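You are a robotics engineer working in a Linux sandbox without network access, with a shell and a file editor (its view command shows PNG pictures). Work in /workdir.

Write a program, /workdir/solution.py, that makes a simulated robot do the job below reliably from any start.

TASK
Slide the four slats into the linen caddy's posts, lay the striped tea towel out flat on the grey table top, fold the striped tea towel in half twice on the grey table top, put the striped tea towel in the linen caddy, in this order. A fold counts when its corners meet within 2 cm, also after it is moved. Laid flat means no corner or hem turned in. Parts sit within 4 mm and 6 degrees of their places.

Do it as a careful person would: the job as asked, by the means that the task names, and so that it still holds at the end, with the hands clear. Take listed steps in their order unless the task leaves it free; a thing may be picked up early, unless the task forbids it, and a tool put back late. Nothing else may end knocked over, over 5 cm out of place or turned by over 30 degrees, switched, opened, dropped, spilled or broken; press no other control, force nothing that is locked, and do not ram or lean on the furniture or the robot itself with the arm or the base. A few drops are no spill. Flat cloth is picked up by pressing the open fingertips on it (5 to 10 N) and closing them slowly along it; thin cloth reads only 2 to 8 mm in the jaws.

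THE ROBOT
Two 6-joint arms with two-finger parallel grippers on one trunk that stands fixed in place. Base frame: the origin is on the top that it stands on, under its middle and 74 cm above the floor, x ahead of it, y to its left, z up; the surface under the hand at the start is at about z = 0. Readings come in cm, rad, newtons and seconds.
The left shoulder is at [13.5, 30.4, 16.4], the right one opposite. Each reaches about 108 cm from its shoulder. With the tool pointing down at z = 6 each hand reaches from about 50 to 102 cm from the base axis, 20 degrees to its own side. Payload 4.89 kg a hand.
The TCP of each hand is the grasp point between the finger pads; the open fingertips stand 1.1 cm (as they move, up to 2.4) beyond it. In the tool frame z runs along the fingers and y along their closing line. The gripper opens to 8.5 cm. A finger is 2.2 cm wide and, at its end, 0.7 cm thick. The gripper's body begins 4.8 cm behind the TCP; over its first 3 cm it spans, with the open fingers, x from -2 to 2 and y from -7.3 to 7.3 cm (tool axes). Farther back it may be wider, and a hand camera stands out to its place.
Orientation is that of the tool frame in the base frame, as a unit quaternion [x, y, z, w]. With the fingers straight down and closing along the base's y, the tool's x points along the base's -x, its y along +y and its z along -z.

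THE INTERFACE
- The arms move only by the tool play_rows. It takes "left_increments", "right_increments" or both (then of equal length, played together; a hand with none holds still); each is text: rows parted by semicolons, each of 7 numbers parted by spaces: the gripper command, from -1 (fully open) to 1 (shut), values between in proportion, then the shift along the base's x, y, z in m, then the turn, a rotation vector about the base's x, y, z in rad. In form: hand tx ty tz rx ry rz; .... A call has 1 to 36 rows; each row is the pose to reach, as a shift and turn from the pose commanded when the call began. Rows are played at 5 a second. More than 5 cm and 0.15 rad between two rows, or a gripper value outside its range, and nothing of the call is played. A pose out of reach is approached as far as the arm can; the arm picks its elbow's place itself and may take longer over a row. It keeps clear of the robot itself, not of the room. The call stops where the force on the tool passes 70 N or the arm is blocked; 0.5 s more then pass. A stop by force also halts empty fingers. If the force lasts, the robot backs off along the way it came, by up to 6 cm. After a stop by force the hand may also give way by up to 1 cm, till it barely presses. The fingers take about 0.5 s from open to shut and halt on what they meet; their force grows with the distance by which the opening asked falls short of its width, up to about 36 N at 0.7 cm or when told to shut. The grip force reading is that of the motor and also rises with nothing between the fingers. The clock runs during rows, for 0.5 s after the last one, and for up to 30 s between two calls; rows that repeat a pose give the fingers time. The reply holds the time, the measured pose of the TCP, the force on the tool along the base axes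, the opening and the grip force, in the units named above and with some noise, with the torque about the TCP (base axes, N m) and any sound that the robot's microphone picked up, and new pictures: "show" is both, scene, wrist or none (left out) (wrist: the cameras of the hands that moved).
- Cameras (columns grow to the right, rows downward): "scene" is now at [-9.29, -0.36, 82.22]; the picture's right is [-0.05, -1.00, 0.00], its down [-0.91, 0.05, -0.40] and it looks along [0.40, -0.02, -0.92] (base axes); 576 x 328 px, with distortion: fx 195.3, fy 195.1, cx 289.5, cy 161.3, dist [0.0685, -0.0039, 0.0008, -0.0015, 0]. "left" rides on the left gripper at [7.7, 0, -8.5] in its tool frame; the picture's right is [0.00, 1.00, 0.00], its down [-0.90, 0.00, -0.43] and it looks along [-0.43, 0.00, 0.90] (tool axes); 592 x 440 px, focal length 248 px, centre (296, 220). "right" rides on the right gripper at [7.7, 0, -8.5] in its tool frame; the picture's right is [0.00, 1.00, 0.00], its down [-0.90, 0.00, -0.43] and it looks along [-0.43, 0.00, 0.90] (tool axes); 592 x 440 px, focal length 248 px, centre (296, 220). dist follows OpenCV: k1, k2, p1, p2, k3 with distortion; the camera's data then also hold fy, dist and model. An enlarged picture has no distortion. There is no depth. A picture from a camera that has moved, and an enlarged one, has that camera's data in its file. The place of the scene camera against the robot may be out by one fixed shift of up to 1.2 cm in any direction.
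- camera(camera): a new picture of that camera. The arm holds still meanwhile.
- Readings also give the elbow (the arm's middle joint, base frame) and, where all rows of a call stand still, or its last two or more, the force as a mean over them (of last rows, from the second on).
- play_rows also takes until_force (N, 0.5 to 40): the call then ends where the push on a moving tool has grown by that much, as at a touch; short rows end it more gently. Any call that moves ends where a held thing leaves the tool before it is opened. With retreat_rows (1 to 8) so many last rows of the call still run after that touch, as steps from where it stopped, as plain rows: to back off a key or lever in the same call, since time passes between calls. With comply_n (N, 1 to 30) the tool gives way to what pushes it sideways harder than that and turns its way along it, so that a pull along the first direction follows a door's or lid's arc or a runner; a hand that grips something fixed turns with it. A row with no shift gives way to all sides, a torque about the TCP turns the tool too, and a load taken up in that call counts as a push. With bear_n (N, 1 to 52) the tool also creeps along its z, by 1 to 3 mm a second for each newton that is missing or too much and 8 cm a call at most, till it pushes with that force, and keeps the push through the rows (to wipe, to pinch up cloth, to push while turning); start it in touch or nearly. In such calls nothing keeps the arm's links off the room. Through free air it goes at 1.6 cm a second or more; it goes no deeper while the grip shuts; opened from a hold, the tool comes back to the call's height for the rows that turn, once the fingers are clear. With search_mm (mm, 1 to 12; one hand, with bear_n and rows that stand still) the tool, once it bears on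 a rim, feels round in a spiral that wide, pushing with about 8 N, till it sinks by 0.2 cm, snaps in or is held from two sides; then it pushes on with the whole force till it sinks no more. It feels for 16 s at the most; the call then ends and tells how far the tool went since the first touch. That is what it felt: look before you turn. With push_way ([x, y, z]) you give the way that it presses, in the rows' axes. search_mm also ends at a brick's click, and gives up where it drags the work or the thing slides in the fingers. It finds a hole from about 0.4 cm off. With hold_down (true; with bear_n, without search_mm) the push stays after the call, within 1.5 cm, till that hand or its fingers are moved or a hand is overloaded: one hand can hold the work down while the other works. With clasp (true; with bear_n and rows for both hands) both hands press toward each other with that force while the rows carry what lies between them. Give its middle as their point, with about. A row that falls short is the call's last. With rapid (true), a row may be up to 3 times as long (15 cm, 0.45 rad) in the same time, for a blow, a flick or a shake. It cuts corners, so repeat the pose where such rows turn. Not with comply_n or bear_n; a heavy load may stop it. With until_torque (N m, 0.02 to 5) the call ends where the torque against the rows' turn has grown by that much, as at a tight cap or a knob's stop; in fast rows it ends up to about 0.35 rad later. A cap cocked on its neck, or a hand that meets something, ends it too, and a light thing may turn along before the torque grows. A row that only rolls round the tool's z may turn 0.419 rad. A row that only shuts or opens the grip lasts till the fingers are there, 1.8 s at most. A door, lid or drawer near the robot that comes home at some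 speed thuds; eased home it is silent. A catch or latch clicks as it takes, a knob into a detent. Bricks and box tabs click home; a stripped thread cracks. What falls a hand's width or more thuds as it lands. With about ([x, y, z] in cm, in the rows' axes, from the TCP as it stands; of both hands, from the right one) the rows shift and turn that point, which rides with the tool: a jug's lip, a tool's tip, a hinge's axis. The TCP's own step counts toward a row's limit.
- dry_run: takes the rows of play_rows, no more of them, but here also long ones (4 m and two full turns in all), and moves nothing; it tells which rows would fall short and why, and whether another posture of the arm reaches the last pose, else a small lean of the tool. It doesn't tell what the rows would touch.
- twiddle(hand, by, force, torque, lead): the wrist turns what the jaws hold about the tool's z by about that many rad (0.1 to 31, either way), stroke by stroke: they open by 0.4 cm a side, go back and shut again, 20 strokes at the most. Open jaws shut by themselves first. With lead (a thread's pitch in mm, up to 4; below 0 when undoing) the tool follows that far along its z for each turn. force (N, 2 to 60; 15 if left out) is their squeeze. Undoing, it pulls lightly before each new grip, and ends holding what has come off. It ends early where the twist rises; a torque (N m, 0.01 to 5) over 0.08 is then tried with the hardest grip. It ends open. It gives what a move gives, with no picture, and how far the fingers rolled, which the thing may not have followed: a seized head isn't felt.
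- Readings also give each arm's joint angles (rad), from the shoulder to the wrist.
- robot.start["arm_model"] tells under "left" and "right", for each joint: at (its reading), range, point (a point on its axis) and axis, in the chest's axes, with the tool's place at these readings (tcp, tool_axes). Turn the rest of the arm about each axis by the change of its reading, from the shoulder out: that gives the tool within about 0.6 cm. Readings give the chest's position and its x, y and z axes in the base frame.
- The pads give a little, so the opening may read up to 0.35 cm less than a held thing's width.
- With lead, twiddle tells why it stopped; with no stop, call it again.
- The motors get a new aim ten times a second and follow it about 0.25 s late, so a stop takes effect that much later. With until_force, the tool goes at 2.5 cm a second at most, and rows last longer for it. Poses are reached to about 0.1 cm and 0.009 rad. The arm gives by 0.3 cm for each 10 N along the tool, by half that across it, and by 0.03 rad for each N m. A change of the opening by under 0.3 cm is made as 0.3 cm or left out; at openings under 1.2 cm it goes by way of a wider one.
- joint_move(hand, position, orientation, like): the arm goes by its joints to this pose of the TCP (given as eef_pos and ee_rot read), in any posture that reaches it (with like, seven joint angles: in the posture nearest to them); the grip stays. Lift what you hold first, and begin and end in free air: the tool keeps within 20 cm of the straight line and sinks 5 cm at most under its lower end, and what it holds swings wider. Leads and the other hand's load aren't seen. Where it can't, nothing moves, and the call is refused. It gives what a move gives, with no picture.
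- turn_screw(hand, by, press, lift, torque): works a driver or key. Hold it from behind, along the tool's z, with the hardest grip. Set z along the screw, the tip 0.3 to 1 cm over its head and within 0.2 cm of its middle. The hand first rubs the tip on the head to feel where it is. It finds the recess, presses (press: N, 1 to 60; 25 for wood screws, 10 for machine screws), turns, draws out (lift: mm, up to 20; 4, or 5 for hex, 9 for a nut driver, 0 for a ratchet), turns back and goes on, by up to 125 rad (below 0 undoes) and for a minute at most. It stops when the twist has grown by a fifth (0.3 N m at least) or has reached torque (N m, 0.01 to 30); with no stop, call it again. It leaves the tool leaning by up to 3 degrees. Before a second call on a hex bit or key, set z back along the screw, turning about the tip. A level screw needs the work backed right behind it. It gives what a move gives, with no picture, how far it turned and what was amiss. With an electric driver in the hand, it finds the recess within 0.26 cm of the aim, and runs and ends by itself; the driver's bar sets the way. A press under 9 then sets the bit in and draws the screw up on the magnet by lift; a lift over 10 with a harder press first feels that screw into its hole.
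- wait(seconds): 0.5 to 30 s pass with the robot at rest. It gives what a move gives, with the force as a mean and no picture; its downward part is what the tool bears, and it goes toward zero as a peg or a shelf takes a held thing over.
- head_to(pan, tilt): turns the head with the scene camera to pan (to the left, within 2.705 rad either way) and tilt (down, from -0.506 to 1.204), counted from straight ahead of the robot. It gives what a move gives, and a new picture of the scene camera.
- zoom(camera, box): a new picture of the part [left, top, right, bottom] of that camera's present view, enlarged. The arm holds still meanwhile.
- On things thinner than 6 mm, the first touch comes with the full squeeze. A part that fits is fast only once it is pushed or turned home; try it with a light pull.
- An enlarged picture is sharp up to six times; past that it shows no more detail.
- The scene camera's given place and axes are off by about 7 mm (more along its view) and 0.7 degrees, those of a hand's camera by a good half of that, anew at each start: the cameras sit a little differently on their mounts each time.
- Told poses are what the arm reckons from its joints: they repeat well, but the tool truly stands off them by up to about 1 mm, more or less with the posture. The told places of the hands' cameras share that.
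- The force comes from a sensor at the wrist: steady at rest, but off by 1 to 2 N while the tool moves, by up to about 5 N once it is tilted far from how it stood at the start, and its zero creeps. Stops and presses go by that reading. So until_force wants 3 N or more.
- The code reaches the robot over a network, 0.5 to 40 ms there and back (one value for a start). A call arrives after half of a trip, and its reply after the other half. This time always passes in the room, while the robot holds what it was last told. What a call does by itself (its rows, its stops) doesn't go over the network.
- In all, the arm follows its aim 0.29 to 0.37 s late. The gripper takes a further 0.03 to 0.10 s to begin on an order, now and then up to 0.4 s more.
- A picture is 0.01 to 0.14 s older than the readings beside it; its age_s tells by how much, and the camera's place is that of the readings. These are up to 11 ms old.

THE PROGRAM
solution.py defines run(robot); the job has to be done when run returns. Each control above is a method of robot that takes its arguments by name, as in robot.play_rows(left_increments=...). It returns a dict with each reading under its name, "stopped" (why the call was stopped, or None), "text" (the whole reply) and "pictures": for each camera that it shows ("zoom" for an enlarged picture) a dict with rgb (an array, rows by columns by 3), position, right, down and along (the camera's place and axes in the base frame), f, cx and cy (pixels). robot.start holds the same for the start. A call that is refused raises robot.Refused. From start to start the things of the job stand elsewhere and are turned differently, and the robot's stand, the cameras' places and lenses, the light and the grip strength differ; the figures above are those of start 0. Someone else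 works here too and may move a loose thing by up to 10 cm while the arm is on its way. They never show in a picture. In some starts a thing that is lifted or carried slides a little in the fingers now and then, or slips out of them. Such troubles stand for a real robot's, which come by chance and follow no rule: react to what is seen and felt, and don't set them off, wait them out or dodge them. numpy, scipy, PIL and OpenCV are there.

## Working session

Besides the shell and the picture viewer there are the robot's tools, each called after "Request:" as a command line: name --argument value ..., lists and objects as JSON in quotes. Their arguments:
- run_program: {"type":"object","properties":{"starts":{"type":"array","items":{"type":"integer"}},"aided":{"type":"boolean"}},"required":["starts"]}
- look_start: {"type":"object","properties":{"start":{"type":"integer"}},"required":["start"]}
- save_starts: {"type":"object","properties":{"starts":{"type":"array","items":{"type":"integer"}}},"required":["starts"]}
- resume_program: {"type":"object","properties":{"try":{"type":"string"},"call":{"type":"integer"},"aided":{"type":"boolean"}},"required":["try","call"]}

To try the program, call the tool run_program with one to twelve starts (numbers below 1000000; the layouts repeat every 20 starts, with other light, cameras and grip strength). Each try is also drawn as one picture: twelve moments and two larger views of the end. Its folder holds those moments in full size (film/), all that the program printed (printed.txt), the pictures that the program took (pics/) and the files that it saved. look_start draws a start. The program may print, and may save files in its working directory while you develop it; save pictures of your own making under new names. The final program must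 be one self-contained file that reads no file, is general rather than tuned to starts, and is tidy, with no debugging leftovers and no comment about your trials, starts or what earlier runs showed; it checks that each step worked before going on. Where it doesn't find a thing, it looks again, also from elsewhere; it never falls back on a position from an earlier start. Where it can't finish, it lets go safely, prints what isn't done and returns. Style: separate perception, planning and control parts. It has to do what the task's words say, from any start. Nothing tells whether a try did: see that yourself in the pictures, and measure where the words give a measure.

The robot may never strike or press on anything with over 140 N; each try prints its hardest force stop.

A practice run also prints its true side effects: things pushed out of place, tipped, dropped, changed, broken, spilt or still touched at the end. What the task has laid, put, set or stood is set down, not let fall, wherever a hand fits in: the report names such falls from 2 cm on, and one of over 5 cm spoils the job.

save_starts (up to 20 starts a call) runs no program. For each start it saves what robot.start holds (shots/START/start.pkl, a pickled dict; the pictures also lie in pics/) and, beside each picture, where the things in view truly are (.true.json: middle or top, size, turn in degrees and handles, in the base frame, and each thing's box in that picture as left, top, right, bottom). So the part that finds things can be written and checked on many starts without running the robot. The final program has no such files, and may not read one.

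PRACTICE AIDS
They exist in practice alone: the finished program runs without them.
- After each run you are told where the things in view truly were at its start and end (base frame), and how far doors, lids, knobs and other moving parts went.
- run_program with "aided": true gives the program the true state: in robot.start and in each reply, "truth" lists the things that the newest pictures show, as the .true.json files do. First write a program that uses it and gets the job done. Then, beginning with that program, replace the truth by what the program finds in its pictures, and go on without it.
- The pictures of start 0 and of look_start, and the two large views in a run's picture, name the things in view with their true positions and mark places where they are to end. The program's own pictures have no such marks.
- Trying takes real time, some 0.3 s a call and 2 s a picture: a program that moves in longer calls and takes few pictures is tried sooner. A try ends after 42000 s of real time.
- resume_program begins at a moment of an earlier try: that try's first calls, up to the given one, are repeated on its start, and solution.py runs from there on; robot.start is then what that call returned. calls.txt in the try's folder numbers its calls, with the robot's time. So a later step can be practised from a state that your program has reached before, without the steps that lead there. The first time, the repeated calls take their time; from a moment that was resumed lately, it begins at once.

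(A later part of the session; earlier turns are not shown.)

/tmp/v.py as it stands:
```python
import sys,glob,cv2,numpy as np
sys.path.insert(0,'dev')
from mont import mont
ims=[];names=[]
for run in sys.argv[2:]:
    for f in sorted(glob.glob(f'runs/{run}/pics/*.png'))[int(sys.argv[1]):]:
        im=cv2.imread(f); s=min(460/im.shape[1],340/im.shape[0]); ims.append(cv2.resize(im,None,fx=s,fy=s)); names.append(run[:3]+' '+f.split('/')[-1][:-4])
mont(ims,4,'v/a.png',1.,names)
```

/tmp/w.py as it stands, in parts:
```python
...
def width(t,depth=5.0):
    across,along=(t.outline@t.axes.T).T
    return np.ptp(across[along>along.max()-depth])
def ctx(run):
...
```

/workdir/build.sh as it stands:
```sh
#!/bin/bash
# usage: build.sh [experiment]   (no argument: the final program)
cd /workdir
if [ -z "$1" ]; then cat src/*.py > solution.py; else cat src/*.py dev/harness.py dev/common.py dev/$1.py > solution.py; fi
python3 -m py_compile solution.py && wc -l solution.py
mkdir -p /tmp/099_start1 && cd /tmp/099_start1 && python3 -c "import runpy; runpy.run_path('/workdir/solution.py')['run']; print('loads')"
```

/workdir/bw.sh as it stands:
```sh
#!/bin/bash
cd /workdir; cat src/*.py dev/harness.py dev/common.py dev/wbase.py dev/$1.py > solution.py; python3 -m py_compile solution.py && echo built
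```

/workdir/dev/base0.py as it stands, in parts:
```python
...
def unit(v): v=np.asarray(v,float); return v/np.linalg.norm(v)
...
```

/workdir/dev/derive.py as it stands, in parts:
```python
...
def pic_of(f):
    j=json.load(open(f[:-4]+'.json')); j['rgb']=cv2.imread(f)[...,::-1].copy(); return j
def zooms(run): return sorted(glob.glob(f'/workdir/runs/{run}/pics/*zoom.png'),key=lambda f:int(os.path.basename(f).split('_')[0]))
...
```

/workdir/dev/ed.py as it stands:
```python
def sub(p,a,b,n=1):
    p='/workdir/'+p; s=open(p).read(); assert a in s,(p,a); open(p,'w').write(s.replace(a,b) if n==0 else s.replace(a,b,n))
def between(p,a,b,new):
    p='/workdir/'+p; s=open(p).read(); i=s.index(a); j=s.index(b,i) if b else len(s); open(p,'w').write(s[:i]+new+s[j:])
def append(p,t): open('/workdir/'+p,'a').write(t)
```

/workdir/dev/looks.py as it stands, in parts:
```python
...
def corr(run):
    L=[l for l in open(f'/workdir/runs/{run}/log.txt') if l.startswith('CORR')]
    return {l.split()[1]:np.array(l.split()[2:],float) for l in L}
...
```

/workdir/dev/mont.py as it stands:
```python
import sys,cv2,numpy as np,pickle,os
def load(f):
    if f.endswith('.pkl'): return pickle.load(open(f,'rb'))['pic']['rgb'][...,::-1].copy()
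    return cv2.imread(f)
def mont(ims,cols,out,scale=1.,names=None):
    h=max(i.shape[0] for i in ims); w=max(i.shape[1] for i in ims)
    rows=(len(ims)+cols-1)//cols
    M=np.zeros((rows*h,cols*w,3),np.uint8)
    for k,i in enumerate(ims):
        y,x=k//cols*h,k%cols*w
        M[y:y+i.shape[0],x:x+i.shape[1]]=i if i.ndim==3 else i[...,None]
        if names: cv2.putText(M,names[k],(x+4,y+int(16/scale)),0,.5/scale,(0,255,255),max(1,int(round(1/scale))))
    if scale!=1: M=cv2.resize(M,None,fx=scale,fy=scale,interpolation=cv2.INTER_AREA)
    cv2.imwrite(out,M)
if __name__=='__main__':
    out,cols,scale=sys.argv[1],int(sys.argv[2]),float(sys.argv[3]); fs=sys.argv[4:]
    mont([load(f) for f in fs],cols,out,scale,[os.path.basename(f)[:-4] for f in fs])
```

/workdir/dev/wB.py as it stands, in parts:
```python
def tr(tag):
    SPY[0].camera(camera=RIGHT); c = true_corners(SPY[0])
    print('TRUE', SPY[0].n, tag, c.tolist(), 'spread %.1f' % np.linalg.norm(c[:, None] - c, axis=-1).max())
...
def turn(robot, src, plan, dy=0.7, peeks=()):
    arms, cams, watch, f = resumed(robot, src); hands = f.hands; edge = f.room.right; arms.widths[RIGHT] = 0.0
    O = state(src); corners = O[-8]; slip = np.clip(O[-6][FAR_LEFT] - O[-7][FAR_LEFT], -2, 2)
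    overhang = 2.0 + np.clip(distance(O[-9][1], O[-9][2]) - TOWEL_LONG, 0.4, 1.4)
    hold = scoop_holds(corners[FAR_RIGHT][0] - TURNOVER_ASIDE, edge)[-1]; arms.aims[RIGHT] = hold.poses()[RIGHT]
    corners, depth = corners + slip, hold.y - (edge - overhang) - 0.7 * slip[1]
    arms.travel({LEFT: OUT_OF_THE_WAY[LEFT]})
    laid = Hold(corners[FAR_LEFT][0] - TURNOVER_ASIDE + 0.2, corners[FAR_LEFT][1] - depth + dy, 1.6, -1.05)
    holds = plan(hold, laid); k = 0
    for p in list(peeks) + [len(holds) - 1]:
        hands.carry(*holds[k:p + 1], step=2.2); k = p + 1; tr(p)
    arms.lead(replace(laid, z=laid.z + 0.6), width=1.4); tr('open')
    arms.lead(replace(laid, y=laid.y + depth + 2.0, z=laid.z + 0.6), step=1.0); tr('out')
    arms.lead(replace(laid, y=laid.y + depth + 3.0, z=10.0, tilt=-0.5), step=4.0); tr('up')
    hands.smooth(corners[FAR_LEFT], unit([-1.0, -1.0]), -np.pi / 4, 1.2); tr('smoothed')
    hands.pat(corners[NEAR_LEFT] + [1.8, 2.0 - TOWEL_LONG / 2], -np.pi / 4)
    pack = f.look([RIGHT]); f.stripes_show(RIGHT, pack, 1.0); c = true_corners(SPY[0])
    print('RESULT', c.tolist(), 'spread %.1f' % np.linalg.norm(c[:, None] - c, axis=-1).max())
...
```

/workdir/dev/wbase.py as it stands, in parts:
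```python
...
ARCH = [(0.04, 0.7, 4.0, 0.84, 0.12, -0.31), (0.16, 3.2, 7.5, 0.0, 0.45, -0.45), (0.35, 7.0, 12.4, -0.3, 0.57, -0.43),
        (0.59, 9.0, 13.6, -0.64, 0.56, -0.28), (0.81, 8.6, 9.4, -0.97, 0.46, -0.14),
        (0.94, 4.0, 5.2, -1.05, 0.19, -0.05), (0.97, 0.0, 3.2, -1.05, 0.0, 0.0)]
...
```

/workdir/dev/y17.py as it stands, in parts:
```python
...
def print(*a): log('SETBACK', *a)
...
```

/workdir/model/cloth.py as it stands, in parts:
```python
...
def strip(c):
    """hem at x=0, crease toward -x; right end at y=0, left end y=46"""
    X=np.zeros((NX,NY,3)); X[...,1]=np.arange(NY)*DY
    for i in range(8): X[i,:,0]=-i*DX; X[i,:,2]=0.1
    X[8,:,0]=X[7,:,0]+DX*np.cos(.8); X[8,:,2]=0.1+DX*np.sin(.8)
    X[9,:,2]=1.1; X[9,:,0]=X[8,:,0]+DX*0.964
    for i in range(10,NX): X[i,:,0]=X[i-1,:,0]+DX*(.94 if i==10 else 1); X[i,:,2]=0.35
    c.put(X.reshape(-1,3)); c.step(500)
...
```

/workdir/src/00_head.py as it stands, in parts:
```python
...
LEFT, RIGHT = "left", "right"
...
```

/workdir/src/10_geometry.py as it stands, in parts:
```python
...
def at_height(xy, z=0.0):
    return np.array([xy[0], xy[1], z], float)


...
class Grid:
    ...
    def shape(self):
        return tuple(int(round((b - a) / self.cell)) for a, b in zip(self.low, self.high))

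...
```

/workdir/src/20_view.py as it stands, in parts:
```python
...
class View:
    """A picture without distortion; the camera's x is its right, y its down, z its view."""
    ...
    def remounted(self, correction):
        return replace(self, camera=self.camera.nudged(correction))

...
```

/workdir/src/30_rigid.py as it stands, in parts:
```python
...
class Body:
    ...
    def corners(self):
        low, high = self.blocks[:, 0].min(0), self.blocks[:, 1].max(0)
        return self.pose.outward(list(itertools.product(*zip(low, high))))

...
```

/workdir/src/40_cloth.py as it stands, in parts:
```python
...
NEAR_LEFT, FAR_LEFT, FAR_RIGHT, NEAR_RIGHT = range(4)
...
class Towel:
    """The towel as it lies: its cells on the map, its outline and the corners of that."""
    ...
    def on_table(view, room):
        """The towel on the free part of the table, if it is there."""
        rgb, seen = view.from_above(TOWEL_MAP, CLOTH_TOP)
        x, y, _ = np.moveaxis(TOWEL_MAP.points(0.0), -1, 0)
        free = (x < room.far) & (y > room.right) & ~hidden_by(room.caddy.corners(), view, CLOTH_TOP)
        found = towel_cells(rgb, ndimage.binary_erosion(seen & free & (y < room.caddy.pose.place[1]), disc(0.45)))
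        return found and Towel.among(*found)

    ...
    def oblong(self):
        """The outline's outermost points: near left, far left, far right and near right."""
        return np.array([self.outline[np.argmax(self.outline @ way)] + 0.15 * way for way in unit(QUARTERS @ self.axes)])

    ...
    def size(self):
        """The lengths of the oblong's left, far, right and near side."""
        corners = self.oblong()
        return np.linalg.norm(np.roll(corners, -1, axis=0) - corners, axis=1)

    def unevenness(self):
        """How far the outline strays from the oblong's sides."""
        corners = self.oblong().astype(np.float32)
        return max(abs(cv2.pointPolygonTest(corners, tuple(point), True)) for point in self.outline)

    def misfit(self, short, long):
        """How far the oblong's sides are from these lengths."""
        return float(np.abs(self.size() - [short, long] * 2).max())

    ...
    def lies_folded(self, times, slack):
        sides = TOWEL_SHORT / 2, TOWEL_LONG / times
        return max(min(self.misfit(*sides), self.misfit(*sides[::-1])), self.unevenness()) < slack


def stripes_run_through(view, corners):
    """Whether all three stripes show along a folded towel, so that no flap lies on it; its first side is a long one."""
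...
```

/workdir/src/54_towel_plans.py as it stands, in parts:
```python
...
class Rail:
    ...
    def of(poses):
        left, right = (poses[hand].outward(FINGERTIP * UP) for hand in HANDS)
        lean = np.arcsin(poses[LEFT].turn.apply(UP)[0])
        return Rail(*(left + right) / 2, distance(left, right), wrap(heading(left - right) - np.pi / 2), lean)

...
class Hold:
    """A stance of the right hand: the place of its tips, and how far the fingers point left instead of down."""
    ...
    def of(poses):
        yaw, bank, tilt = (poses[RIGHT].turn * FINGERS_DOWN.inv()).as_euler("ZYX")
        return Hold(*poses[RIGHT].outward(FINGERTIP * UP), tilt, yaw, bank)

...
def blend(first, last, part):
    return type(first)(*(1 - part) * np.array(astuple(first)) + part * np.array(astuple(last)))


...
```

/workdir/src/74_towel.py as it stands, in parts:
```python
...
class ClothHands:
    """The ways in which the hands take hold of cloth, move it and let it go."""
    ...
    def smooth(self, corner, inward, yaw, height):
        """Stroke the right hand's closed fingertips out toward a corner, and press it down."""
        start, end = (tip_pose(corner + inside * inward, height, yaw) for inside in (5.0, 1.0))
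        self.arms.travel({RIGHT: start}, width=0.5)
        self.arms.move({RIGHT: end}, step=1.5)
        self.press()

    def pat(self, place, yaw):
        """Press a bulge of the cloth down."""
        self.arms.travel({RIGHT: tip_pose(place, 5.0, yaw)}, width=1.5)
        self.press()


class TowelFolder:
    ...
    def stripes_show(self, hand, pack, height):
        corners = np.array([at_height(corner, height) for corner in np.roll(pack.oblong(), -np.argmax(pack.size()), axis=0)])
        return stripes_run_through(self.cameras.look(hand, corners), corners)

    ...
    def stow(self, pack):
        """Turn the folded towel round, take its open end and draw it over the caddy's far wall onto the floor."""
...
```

View /workdir/v/a.png

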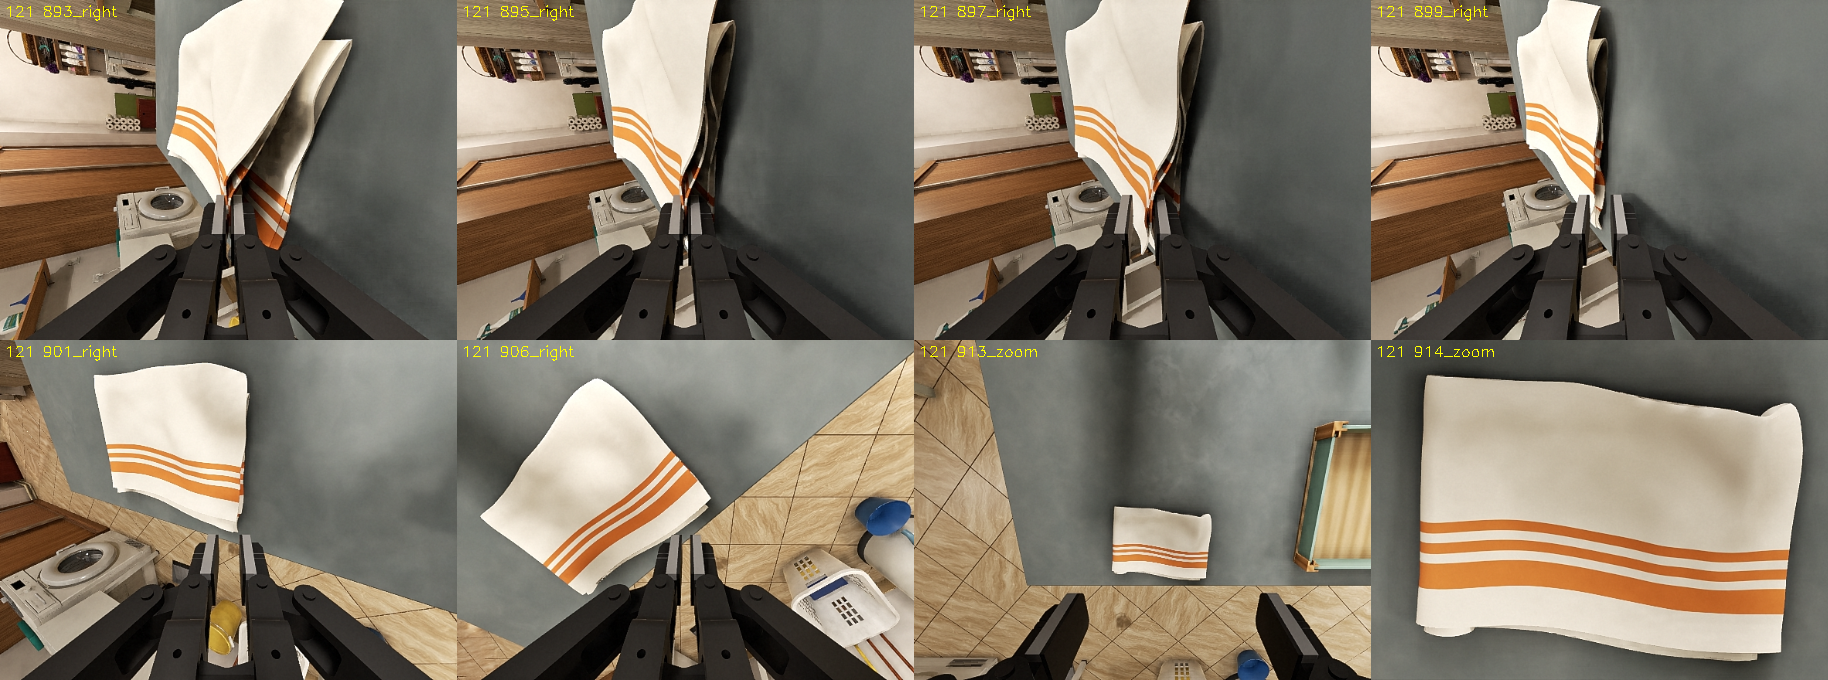

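```bash
cd /workdir; python3 - <<'E'
import glob,ast,numpy as np
np.set_printoptions(precision=1,suppress=True,linewidth=200)
sp=lambda c:np.linalg.norm(c[:,None]-c,axis=-1).max()
for f in sorted(glob.glob('runs/11[24]_*/log.txt')):
    v=None
    for l in open(f):
        if l.startswith('TEST {'): v=l[5:].strip()
        if l.startswith('TRUE'):
            _,tag,c=l.split(None,2); c=np.array(ast.literal_eval(c))
            if tag=='slid': s=c
            if tag=='released': r=c
            if tag=='smoothed':
                o=np.argsort(r[:,2]); print(f[5:17],v,'%.1f -> %.1f'%(sp(r),sp(c)),'z',r[o,2],c[o,2],'move top',(c-r)[o[-1]],'third',(c-r)[o[-2]], 'rel top',(r[o[-1]]-r[o[0]])[:2])
E
grep -c smooth dev/y1[0-7].py; cat runs/112_start238/solution.py | tail -30
```

```text
114_start249 {'variant': 0, 'k': 0} 1.6 -> 1.2 z [0.1 0.3 0.5 1.5] [0.1 0.3 0.5 1.3] move top [ 0.4  0.4 -0.2] third [0.1 0.  0. ] rel top [-0.4 -0.6]
114_start249 {'variant': 1, 'k': 1} 1.2 -> 2.5 z [0.1 0.3 0.8 1.2] [0.1 0.3 0.4 0.5] move top [ 2.3 -0.1 -0.7] third [ 0.   0.1 -0.4] rel top [-0.1 -0.4]
114_start249 {'variant': 2, 'k': 2} 1.5 -> 1.8 z [0.1 0.3 0.6 0.6] [0.1 0.3 0.4 0.4] move top [ 0.4 -0.4 -0.2] third [ 0.1  0.1 -0.2] rel top [-0.3 -1.4]
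114_start250 {'variant': 1, 'k': 0} 1.0 -> 0.9 z [0.2 0.3 0.6 1.1] [0.2 0.3 0.6 0.9] move top [ 0.   0.  -0.2] third [0. 0. 0.] rel top [ 0.3 -0.3]
114_start251 {'variant': 2, 'k': 0} 1.7 -> 1.5 z [0.1 0.2 0.4 1.7] [0.1 0.2 0.4 1.5] move top [ 0.2  0.1 -0.2] third [0.1 0.  0. ] rel top [ 0.2 -0.5]
114_start253 {'variant': 1, 'k': 0} 1.4 -> 1.6 z [0.4 0.6 1.  1.4] [0.3 0.5 0.8 1.5] move top [0.  0.1 0.1] third [ 0.1  0.1 -0.2] rel top [-0.8  0.6]
114_start255 {'variant': 0, 'k': 0} 1.0 -> 1.0 z [0.2 0.3 0.5 0.7] [0.2 0.3 0.5 0.7] move top [0. 0. 0.] third [0. 0. 0.] rel top [-0.6  0.7]
114_start255 {'variant': 1, 'k': 1} 2.8 -> 2.5 z [0.1 0.4 0.7 1.6] [0.1 0.3 0.6 1.4] move top [ 0.2  0.1 -0.2] third [ 0.   0.  -0.1] rel top [-2.3  0.5]
114_start257 {'variant': 2, 'k': 0} 1.4 -> 1.3 z [0.1 0.2 0.4 1.2] [0.1 0.2 0.5 1.1] move top [ 0.   0.  -0.1] third [0.  0.  0.1] rel top [-0.4  0.7]
114_start257 {'variant': 0, 'k': 1} 1.0 -> 1.0 z [0.1 0.2 0.4 0.6] [0.1 0.2 0.4 0.6] move top [0. 0. 0.] third [0. 0. 0.] rel top [0.6 0.5]
114_start258 {'variant': 0, 'k': 0} 0.8 -> 0.9 z [0.3 0.4 0.6 1. ] [0.2 0.4 0.6 1. ] move top [0. 0. 0.] third [0.1 0.  0. ] rel top [0.4 0.1]
114_start259 {'variant': 1, 'k': 0} 0.7 -> 0.9 z [0.2 0.3 0.4 0.6] [0.1 0.3 0.4 0.6] move top [0.4 0.1 0. ] third [ 0.1 -0.1  0. ] rel top [ 0.1 -0.6]
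114_start259 {'variant': 2, 'k': 1} 3.2 -> 2.7 z [0.1 1.  1.8 3. ] [0.2 0.4 0.5 2.2] move top [ 1.3  0.5 -0.8] third [ 0.4 -0.1 -1.3] rel top [-1.2 -0.8]
114_start260 {'variant': 2, 'k': 0} 0.9 -> 0.9 z [0.1 0.3 0.4 1. ] [0.1 0.3 0.4 1. ] move top [0. 0. 0.] third [0. 0. 0.] rel top [-0.1  0. ]
dev/y10.py:0
dev/y11.py:0
dev/y12.py:0
dev/y13.py:0
dev/y14.py:0
dev/y15.py:0
dev/y16.py:0
dev/y17.py:4
def minutes(): return (time.time() - T0) / 60
TURNOVER_ASIDE = (3.3, 3.9)[seed() % 2]; STOW_ASIDE = (3.2, 4.0, 4.8)[seed() % 3]
trace(None, 'stripes_run_through'); trace(Towel, 'lies_folded')
def staged(name, tag):
    f = getattr(TowelFolder, name)
    def traced(self, *a):
        if name == 'spread': log('TEST', dict(aside=TURNOVER_ASIDE, stow_aside=STOW_ASIDE))
        t = f(self, *a)
        if name == 'stow' and t:
            describe(t, 'caddy'); stage('prepat'); self.stripes_show(LEFT, t, 1.8); self.watch.stand_back()
            caddy = self.watch.caddy; yaw = wrap(caddy.pose.yaw, np.pi); way = unit(direction(yaw) - left_of(direction(yaw)))
            self.hands.pat(t.outline[np.argmax(t.outline @ way)] - 2.8 * way, yaw); t = self.look_into_caddy()
        stage(tag); return t
    setattr(TowelFolder, name, traced)
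for a in (('spread', 'flat'), ('fold_lengthwise', 'fold1'), ('fold_across', 'fold2'), ('stow', 'stowed')): staged(*a)
_print = print
def print(*a): log('SETBACK', *a); _print(*a)
def go(robot):
    arms, cams, watch, f = begin(robot)
    keep_trying(watch.get_bearings, watch.stand_back, 3, "the caddy can't be located")
    for h in HANDS: log('CORR', h, *cams.corrections[h])
    fitter = SlatFitter(arms, cams, watch); fitter.fit_all(); log('CADDY', *watch.caddy.pose.place, watch.caddy.pose.yaw); stage('slats')
    fetch = f.fetch
    def timed(*a):
        if minutes() > 55: raise TooSlow()
        return fetch(*a)
    f.fetch = timed
    try: _print('flaws', f.put_away())
    except TooSlow: _print('cut off')
    watch.stand_back()
```

```bash
cd /workdir; python3 - <<'E'
import sys; sys.path.insert(0,'dev')
from ed import *
f='dev/wB.py'
sub(f,"hands.smooth(corners[FAR_LEFT], unit([-1.0, -1.0]), -np.pi / 4, 1.2); tr('smoothed')","hands.pat(corners[FAR_LEFT] - 1.0, -np.pi / 4); tr('pressed')")
sub(f,"; tr('open')",""); sub(f,"; tr('out')","")
between(f,"def go(robot)",None,'''def arch_of(tail):
    def plan(hold, laid):
        return [Hold(blend(hold, laid, a[0]).x - a[1], blend(hold, laid, a[0]).y, *a[2:]) for a in ARCH[:3] + tail] + [laid]
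    return plan
A = [(0.59, 9.0, 13.6, -0.64, 0.56, -0.2), (0.81, 6.0, 10.0, -0.97, 0.35, 0.1), (0.94, 1.2, 6.0, -1.05, 0.05, 0.25), (0.97, 0.0, 3.2, -1.05, 0.0, 0.15)]
def go(robot):
    if N == 122: turn(robot, '117', arch_of(A), dy=0.0)
''')
E
./bw.sh wB
```

```text
built
```

Request:
resume_program --try "117_start316" --call 812 --aided true

```text
start 316: the program ran to its end; ended at 1833 s after 25 calls; force stops 0; side effects: none; picture: runs/122_start316/film.png
truly, at the start (base frame, cm): linen caddy middle [45.5, 7.5, 3.2], turned 90.0 degrees; long green slat middle [46.4, 24.2, 3.3], turned 180.0 degrees; short green slat middle [46.4, 27.6, 3.3], turned 180.0 degrees; short green slat middle [46.4, 31.0, 3.3], turned 180.0 degrees; long green slat middle [46.5, 34.4, 3.3], turned 180.0 degrees; striped tea towel middle [44.3, -27.4, 2.1], its own corners [[32.4, -29.8, 0.1], [35.9, -20.3, 0.1], [41.0, -20.1, 0.1], [53.1, -34.0, 0.1]], 21% lying open; grey table top top [27.0, -11.0, 0.0], turned 90.0 degrees; linen caddy top [45.5, 7.5, 0.8], turned 90.0 degrees; slat rack middle [46.4, 29.3, 1.1], turned 90.0 degrees
truly, at the end (base frame, cm): linen caddy middle [45.5, 7.5, 3.2], turned 90.0 degrees; long green slat middle [45.5, -3.5, 3.3], turned 180.0 degrees; short green slat middle [59.5, 7.5, 3.3], turned 90.0 degrees; short green slat middle [31.6, 7.6, 3.3], turned 90.0 degrees; long green slat middle [45.4, 18.4, 3.3], turned -180.0 degrees; striped tea towel middle [55.0, -38.0, 0.6], its own corners [[62.5, -26.5, 0.1], [62.5, -26.9, 0.3], [61.9, -27.2, 0.6], [62.4, -27.4, 1.6]], 26% lying open; grey table top top [27.0, -11.0, 0.0], turned 90.0 degrees; linen caddy top [45.5, 7.5, 0.8], turned 90.0 degrees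; slat rack middle [46.4, 29.3, 1.1], turned 90.0 degrees
TRUE 8 7 [[62.5, -26.4, 0.1], [62.6, -27.0, 0.4], [62.1, -27.3, 1.8], [62.6, -27.6, 2.5]] spread 2.7
TRUE 12 up [[62.5, -26.4, 0.1], [62.5, -26.9, 0.3], [61.9, -27.2, 0.7], [62.4, -27.4, 1.7]] spread 1.9
TRUE 17 pressed [[62.5, -26.5, 0.1], [62.5, -26.9, 0.3], [61.9, -27.2, 0.6], [62.4, -27.4, 1.6]] spread 1.8
RESULT [[62.5, -26.5, 0.1], [62.5, -26.9, 0.3], [61.9, -27.2, 0.6], [62.4, -27.4, 1.6]] spread 1.8
```

```bash
cd /workdir; ./build.sh; python3 /tmp/v.py 3 122_start316
```

```text
2111 solution.py
loads
```

View /workdir/v/a.png

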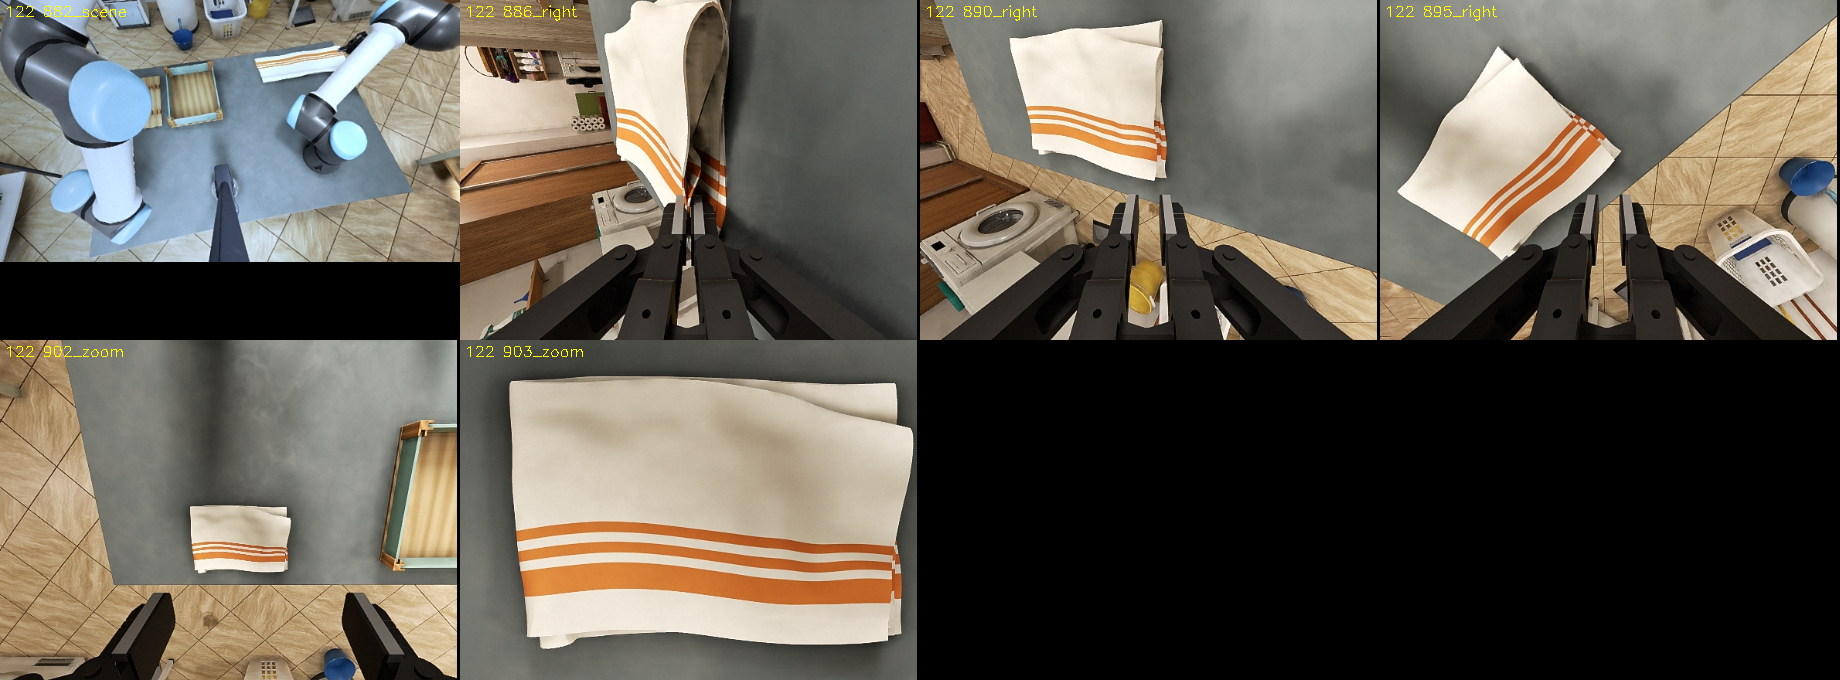

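```bash
cd /workdir; python3 - <<'E'
import sys; sys.path.insert(0,'dev')
from ed import *
f='dev/wB.py'
sub(f,"def arch_of","    return f, pack\ndef arch_of")
between(f,"def go(robot)",None,'''B = [(0.59, 9.0, 13.6, -0.64, 0.56, -0.2), (0.81, 7.6, 10.0, -0.97, 0.4, 0.1), (0.93, 2.6, 5.8, -1.05, 0.1, 0.3), (0.96, 0.0, 3.6, -1.05, 0.0, 0.2)]
def with_stow(f, pack):
    sm = ClothHands.smooth
    def smooth(self, *a): tr('released'); sm(self, *a); tr('smoothed')
    ClothHands.smooth = smooth
    p = f.stow(pack); f.stripes_show(LEFT, p, 1.8)
def go(robot):
    if N == 123: with_stow(*turn(robot, '117', arch_of(B), dy=0.6))
''')
E
./bw.sh wB
```

```text
built
```

Request:
resume_program --try "117_start316" --call 812 --aided true

```text
start 316: the program ran to its end; ended at 1917 s after 59 calls; force stops 0; side effects: none; picture: runs/123_start316/film.png
truly, at the start (base frame, cm): linen caddy middle [45.5, 7.5, 3.2], turned 90.0 degrees; long green slat middle [46.4, 24.2, 3.3], turned 180.0 degrees; short green slat middle [46.4, 27.6, 3.3], turned 180.0 degrees; short green slat middle [46.4, 31.0, 3.3], turned 180.0 degrees; long green slat middle [46.5, 34.4, 3.3], turned 180.0 degrees; striped tea towel middle [44.3, -27.4, 2.1], its own corners [[32.4, -29.8, 0.1], [35.9, -20.3, 0.1], [41.0, -20.1, 0.1], [53.1, -34.0, 0.1]], 21% lying open; grey table top top [27.0, -11.0, 0.0], turned 90.0 degrees; linen caddy top [45.5, 7.5, 0.8], turned 90.0 degrees; slat rack middle [46.4, 29.3, 1.1], turned 90.0 degrees
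truly, at the end (base frame, cm): linen caddy middle [45.5, 7.5, 3.2], turned 90.0 degrees; long green slat middle [45.5, -3.5, 3.3], turned 180.0 degrees; short green slat middle [59.5, 7.5, 3.3], turned 90.0 degrees; short green slat middle [31.6, 7.6, 3.3], turned 90.0 degrees; long green slat middle [45.4, 18.4, 3.3], turned -180.0 degrees; striped tea towel middle [44.0, 8.2, 1.3], its own corners [[32.2, 13.7, 0.9], [32.8, 13.7, 1.1], [32.0, 14.2, 1.2], [32.2, 15.6, 2.0]], 28% lying open; grey table top top [27.0, -11.0, 0.0], turned 90.0 degrees; linen caddy top [45.5, 7.5, 0.8], turned 90.0 degrees; slat rack middle [46.4, 29.3, 1.1], turned 90.0 degrees
TRUE 9 7 [[62.5, -26.4, 0.1], [62.6, -27.0, 0.4], [62.0, -26.7, 1.8], [62.6, -27.0, 2.5]] spread 2.5
TRUE 13 up [[62.5, -26.4, 0.1], [62.6, -27.0, 0.5], [62.1, -26.6, 0.8], [62.5, -26.7, 1.7]] spread 1.6
TRUE 18 pressed [[62.5, -26.4, 0.1], [62.6, -27.0, 0.4], [62.1, -26.6, 0.7], [62.6, -26.7, 1.5]] spread 1.4
RESULT [[62.5, -26.5, 0.1], [62.6, -27.0, 0.4], [62.0, -26.6, 0.7], [62.6, -27.2, 1.4]] spread 1.5
TRUE 46 released [[32.3, 13.6, 0.9], [32.9, 13.6, 1.2], [32.9, 13.0, 1.6], [33.6, 13.6, 2.5]] spread 2.1
TRUE 51 smoothed [[32.2, 13.7, 0.9], [32.8, 13.7, 1.1], [32.0, 14.2, 1.2], [32.2, 15.6, 2.0]] spread 2.2
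```

```bash
cd /workdir; ./build.sh; python3 /tmp/v.py 4 123_start316
```

```text
2111 solution.py
loads
```

View /workdir/v/a.png

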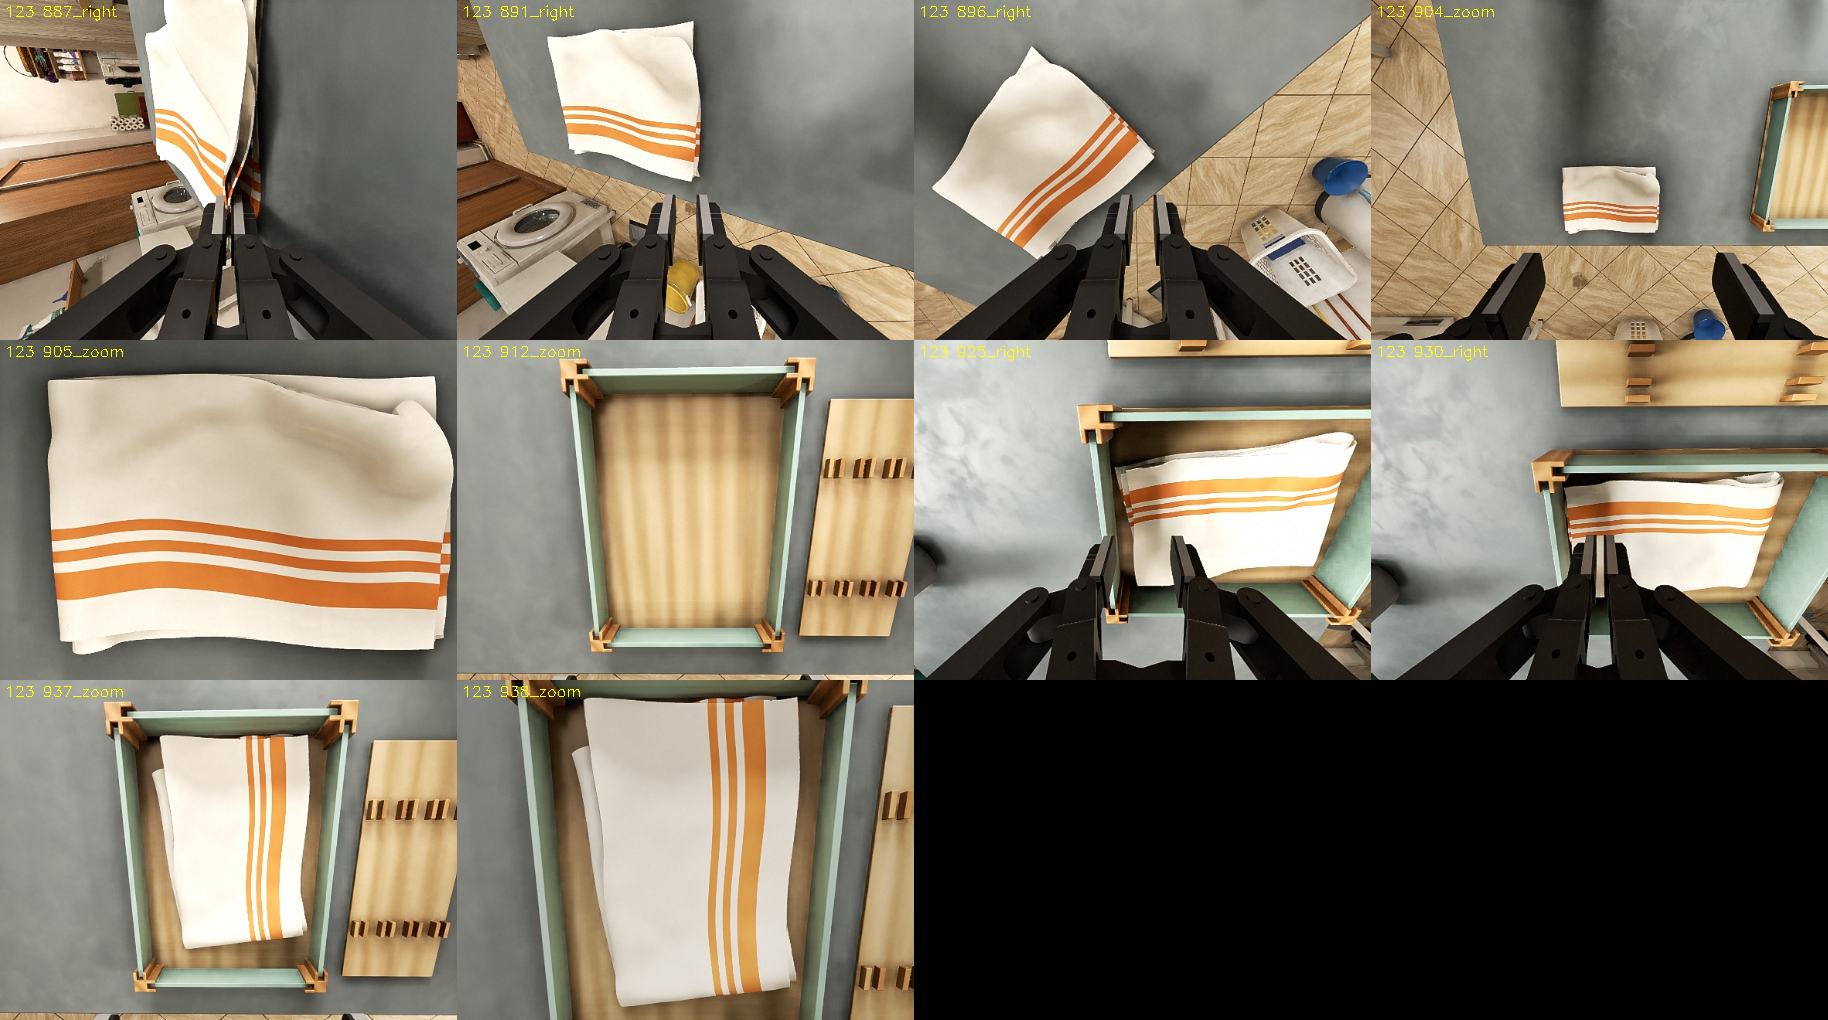

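```bash
cd /workdir; cat > /tmp/w2.py <<'E'
import sys; sys.path.insert(0,'/tmp')
from w import *
def line(run,tag,t,plan,extra=''):
    d=t.oblong()[FAR_LEFT]-plan
    print(run,tag,'w %.1f'%width(t),'corner',d,'misfit %.1f uneven %.1f'%(t.misfit(15.4,23),t.unevenness()),extra)
for d in sorted(glob.glob('/workdir/runs/11[02347]_*')+glob.glob('/workdir/runs/11[89]_*')+glob.glob('/workdir/runs/12[0-3]_*')):
    run=os.path.basename(d); corr,room=ctx(run)
    if run.startswith('117'):
        z=zooms(run); ts=[Towel.on_table(View.of(pic_of(z[k])).remounted(corr[RIGHT]),room) for k in (-8,-5)]
        line(run,'',ts[1],ts[0].oblong()[FAR_LEFT]); continue
    plan={'312':np.array([61.3,-27.8]),'316':np.array([62.8,-26.5])}.get(run[-3:]); last=None
    for f in sorted(glob.glob(d+'/snap_*.pkl'),key=lambda f:int(f.split('_')[-1][:-4])):
        r=pickle.load(open(f,'rb'))
        if r['cam']!=RIGHT or 'glance' not in r['who'] and 'overview' not in r['who']: continue
        c=[t['own_corners'] for t in r['truth'] or [] if 'own_corners' in t]
        if not c: continue
        c=np.array(c[0]); sp=np.linalg.norm(c[:,None]-c,axis=-1).max(); sx=np.ptp(c[:,0])
        if sp>6 and not (sx<3 and sp>40): continue
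        t=Towel.on_table(View.of(r['pic']).remounted(corr[RIGHT]),room)
        if t is None: continue
        if sp>6: plan=t.oblong()[FAR_LEFT]; continue
        if t.lies_folded(2,4) and plan is not None: line(run,f[-7:-4],t,plan,'spread %.1f dx %.1f'%(sp,sx)+(' <<<<' if sp>1.9 else '')); plan=None
E
timeout 550 python3 /tmp/w2.py
```

```text
110_start217 041 w 16.3 corner [0.4 0.8] misfit 1.0 uneven 0.6 spread 1.3 dx 0.2
112_start237 544 w 15.6 corner [  0.6 -13.1] misfit 1.0 uneven 0.8 spread 3.2 dx 2.8 <<<<
112_start238 422 w 16.3 corner [0.1 0.7] misfit 0.8 uneven 0.7 spread 1.1 dx 0.3
112_start239 352 w 16.0 corner [ 0.8 -0.8] misfit 0.9 uneven 0.7 spread 1.2 dx 0.8
112_start240 256 w 16.1 corner [-0.1  0.5] misfit 1.5 uneven 0.6 spread 1.1 dx 0.5
112_start241 251 w 16.2 corner [-0.2  0.9] misfit 0.8 uneven 1.0 spread 1.4 dx 0.6
112_start242 318 w 17.0 corner [ 1.2 -1.2] misfit 1.3 uneven 0.5 spread 1.3 dx 0.6
112_start243 277 w 17.3 corner [ 0.4 -0.5] misfit 1.3 uneven 0.6 spread 1.1 dx 0.7
112_start244 325 w 17.1 corner [0.6 0.2] misfit 1.2 uneven 0.7 spread 1.1 dx 0.3
112_start245 354 w 17.0 corner [1.1 0.1] misfit 1.3 uneven 1.0 spread 1.5 dx 0.8
112_start246 249 w 16.8 corner [ 0.9 -0.2] misfit 1.4 uneven 0.9 spread 1.0 dx 1.0
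112_start247 347 w 16.8 corner [0.3 1. ] misfit 1.1 uneven 0.9 spread 1.6 dx 0.4
112_start248 279 w 16.5 corner [0.5 0.9] misfit 1.0 uneven 0.8 spread 1.2 dx 0.1
113_start217 048 w 17.2 corner [1.2 1.6] misfit 1.2 uneven 0.8 spread 2.2 dx 1.2 <<<<
114_start249 162 w 16.6 corner [ 0.  -0.1] misfit 0.5 uneven 0.7 spread 1.2 dx 0.6
114_start249 344 w 17.9 corner [ 1.9 -0.2] misfit 2.4 uneven 1.0 spread 2.5 dx 2.5 <<<<
114_start249 474 w 16.4 corner [-0.  0.] misfit 0.6 uneven 0.6 spread 1.9 dx 0.2 <<<<
114_start250 148 w 16.6 corner [0.4 0.2] misfit 0.8 uneven 0.7 spread 0.9 dx 0.6
114_start251 210 w 17.0 corner [ 0.6 -0.2] misfit 1.2 uneven 0.8 spread 1.5 dx 0.4
114_start253 154 w 16.6 corner [-0.1  0.6] misfit 2.3 uneven 0.7 spread 1.6 dx 1.0
114_start255 154 w 16.4 corner [-0.4  0.8] misfit 1.5 uneven 1.1 spread 1.0 dx 0.6
114_start255 313 w 16.5 corner [ 1.9 -0.2] misfit 1.1 uneven 1.0 spread 2.5 dx 2.3 <<<<
114_start257 187 w 16.5 corner [ 0.1 -0. ] misfit 1.0 uneven 0.5 spread 1.3 dx 0.4
114_start257 401 w 17.3 corner [ 0.7 -0.3] misfit 1.1 uneven 0.8 spread 1.1 dx 0.7
114_start258 242 w 16.6 corner [ 0.8 -0.5] misfit 0.9 uneven 0.5 spread 1.0 dx 0.5
114_start259 152 w 16.6 corner [ 0.7 -0.4] misfit 1.1 uneven 0.7 spread 0.9 dx 0.8
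114_start259 375 w 17.0 corner [ 0.9 -0.1] misfit 1.3 uneven 0.8 spread 2.6 dx 1.7 <<<<
114_start260 183 w 16.8 corner [ 0.4 -0.2] misfit 1.1 uneven 0.7 spread 1.1 dx 0.4
117_start312  w 17.9 corner [1.9 0.1] misfit 2.2 uneven 1.0 
117_start313  w 16.4 corner [0.1 0.2] misfit 0.3 uneven 0.8 
117_start314  w 16.2 corner [-0.1  0.8] misfit 1.0 uneven 1.2 
117_start315  w 16.6 corner [ 0.2 -0. ] misfit 0.7 uneven 0.8 
117_start316  w 17.5 corner [ 2.2 -0.5] misfit 1.4 uneven 0.8 
117_start317  w 16.8 corner [0.1 0.3] misfit 1.2 uneven 0.6 
117_start318  w 16.4 corner [0.4 0.3] misfit 0.9 uneven 0.5 
117_start319  w 16.4 corner [ 0.5 -0.2] misfit 0.9 uneven 0.7 
117_start320  w 16.7 corner [0.6 0.9] misfit 1.0 uneven 0.6 
117_start321  w 16.3 corner [0.3 0.2] misfit 0.5 uneven 0.9 
117_start322  w 16.3 corner [-0.2  0.5] misfit 0.5 uneven 0.7 
117_start323  w 17.3 corner [ 1.1 -0.1] misfit 1.6 uneven 1.0 
118_start312 032 w 16.8 corner [ 0.7 -0.2] misfit 2.0 uneven 0.6 spread 1.3 dx 0.5
119_start316 032 w 17.4 corner [ 2.2 -0.4] misfit 1.3 uneven 0.9 spread 3.0 dx 2.8 <<<<
120_start316 031 w 18.1 corner [2.8 1.3] misfit 2.2 uneven 2.1 spread 2.9 dx 2.4 <<<<
121_start316 035 w 17.2 corner [2.2 1.2] misfit 1.1 uneven 0.8 spread 2.8 dx 2.3 <<<<
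122_start316 024 w 16.4 corner [-0.1  0. ] misfit 1.3 uneven 0.9 spread 1.8 dx 0.6
123_start316 026 w 16.6 corner [ 0.6 -0.6] misfit 1.5 uneven 1.0 spread 1.5 dx 0.6
```

```bash
cd /workdir; cat > /tmp/w3.py <<'E'
import sys; sys.path.insert(0,'/tmp')
from w import *
from mont import mont
ims=[];names=[]
for run in ('117_start316','117_start320'):
    corr,room=ctx(run); z=zooms(run)
    for k,f in enumerate(z[30:-12],30):
        v=View.of(pic_of(f))
        if abs(v.camera.place[2]-54)>1.5 or v.camera.place[1]>-15: continue
        t=Towel.on_table(v.remounted(corr[RIGHT]),room)
        if t and t.lies_folded(2,5):
            print(run,f[-12:],t.size(),t.unevenness(),t.oblong().ravel())
            for j in (k-4,k-3,k,k+1):
                im=cv2.imread(z[j]); s=min(460/im.shape[1],400/im.shape[0]); ims.append(cv2.resize(im,None,fx=s,fy=s)); names.append(run[-3:]+' '+z[j][-12:-9])
            c=np.array([at_height(p,1.0) for p in np.roll(t.oblong(),-np.argmax(t.size()),axis=0)]); print(stripes_run_through(View.of(pic_of(z[k+1])).remounted(corr[RIGHT]),c))
mont(ims,4,'/workdir/v/a.png',1.,names)
E
timeout 500 python3 /tmp/w3.py
```

```text
117_start316 324_zoom.png [16.2 23.4 17.7 22.6] 0.5828320170974227 [ 45.6 -26.9  61.9 -27.1  62.9 -50.4  45.2 -49.5]
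True
117_start316 331_zoom.png [16.4 23.3 17.7 22.6] 0.5706503771814297 [ 45.6 -27.   62.  -27.1  63.  -50.4  45.3 -49.6]
False
117_start320 320_zoom.png [15.8 23.  17.9 22.6] 0.6128288678594261 [ 47.3 -16.   63.1 -16.9  64.  -40.   46.1 -38.5]
True
117_start320 328_zoom.png [15.7 23.  17.8 22.7] 0.6425106427476641 [ 47.4 -15.8  63.1 -16.9  63.9 -39.9  46.1 -38.4]
False
```

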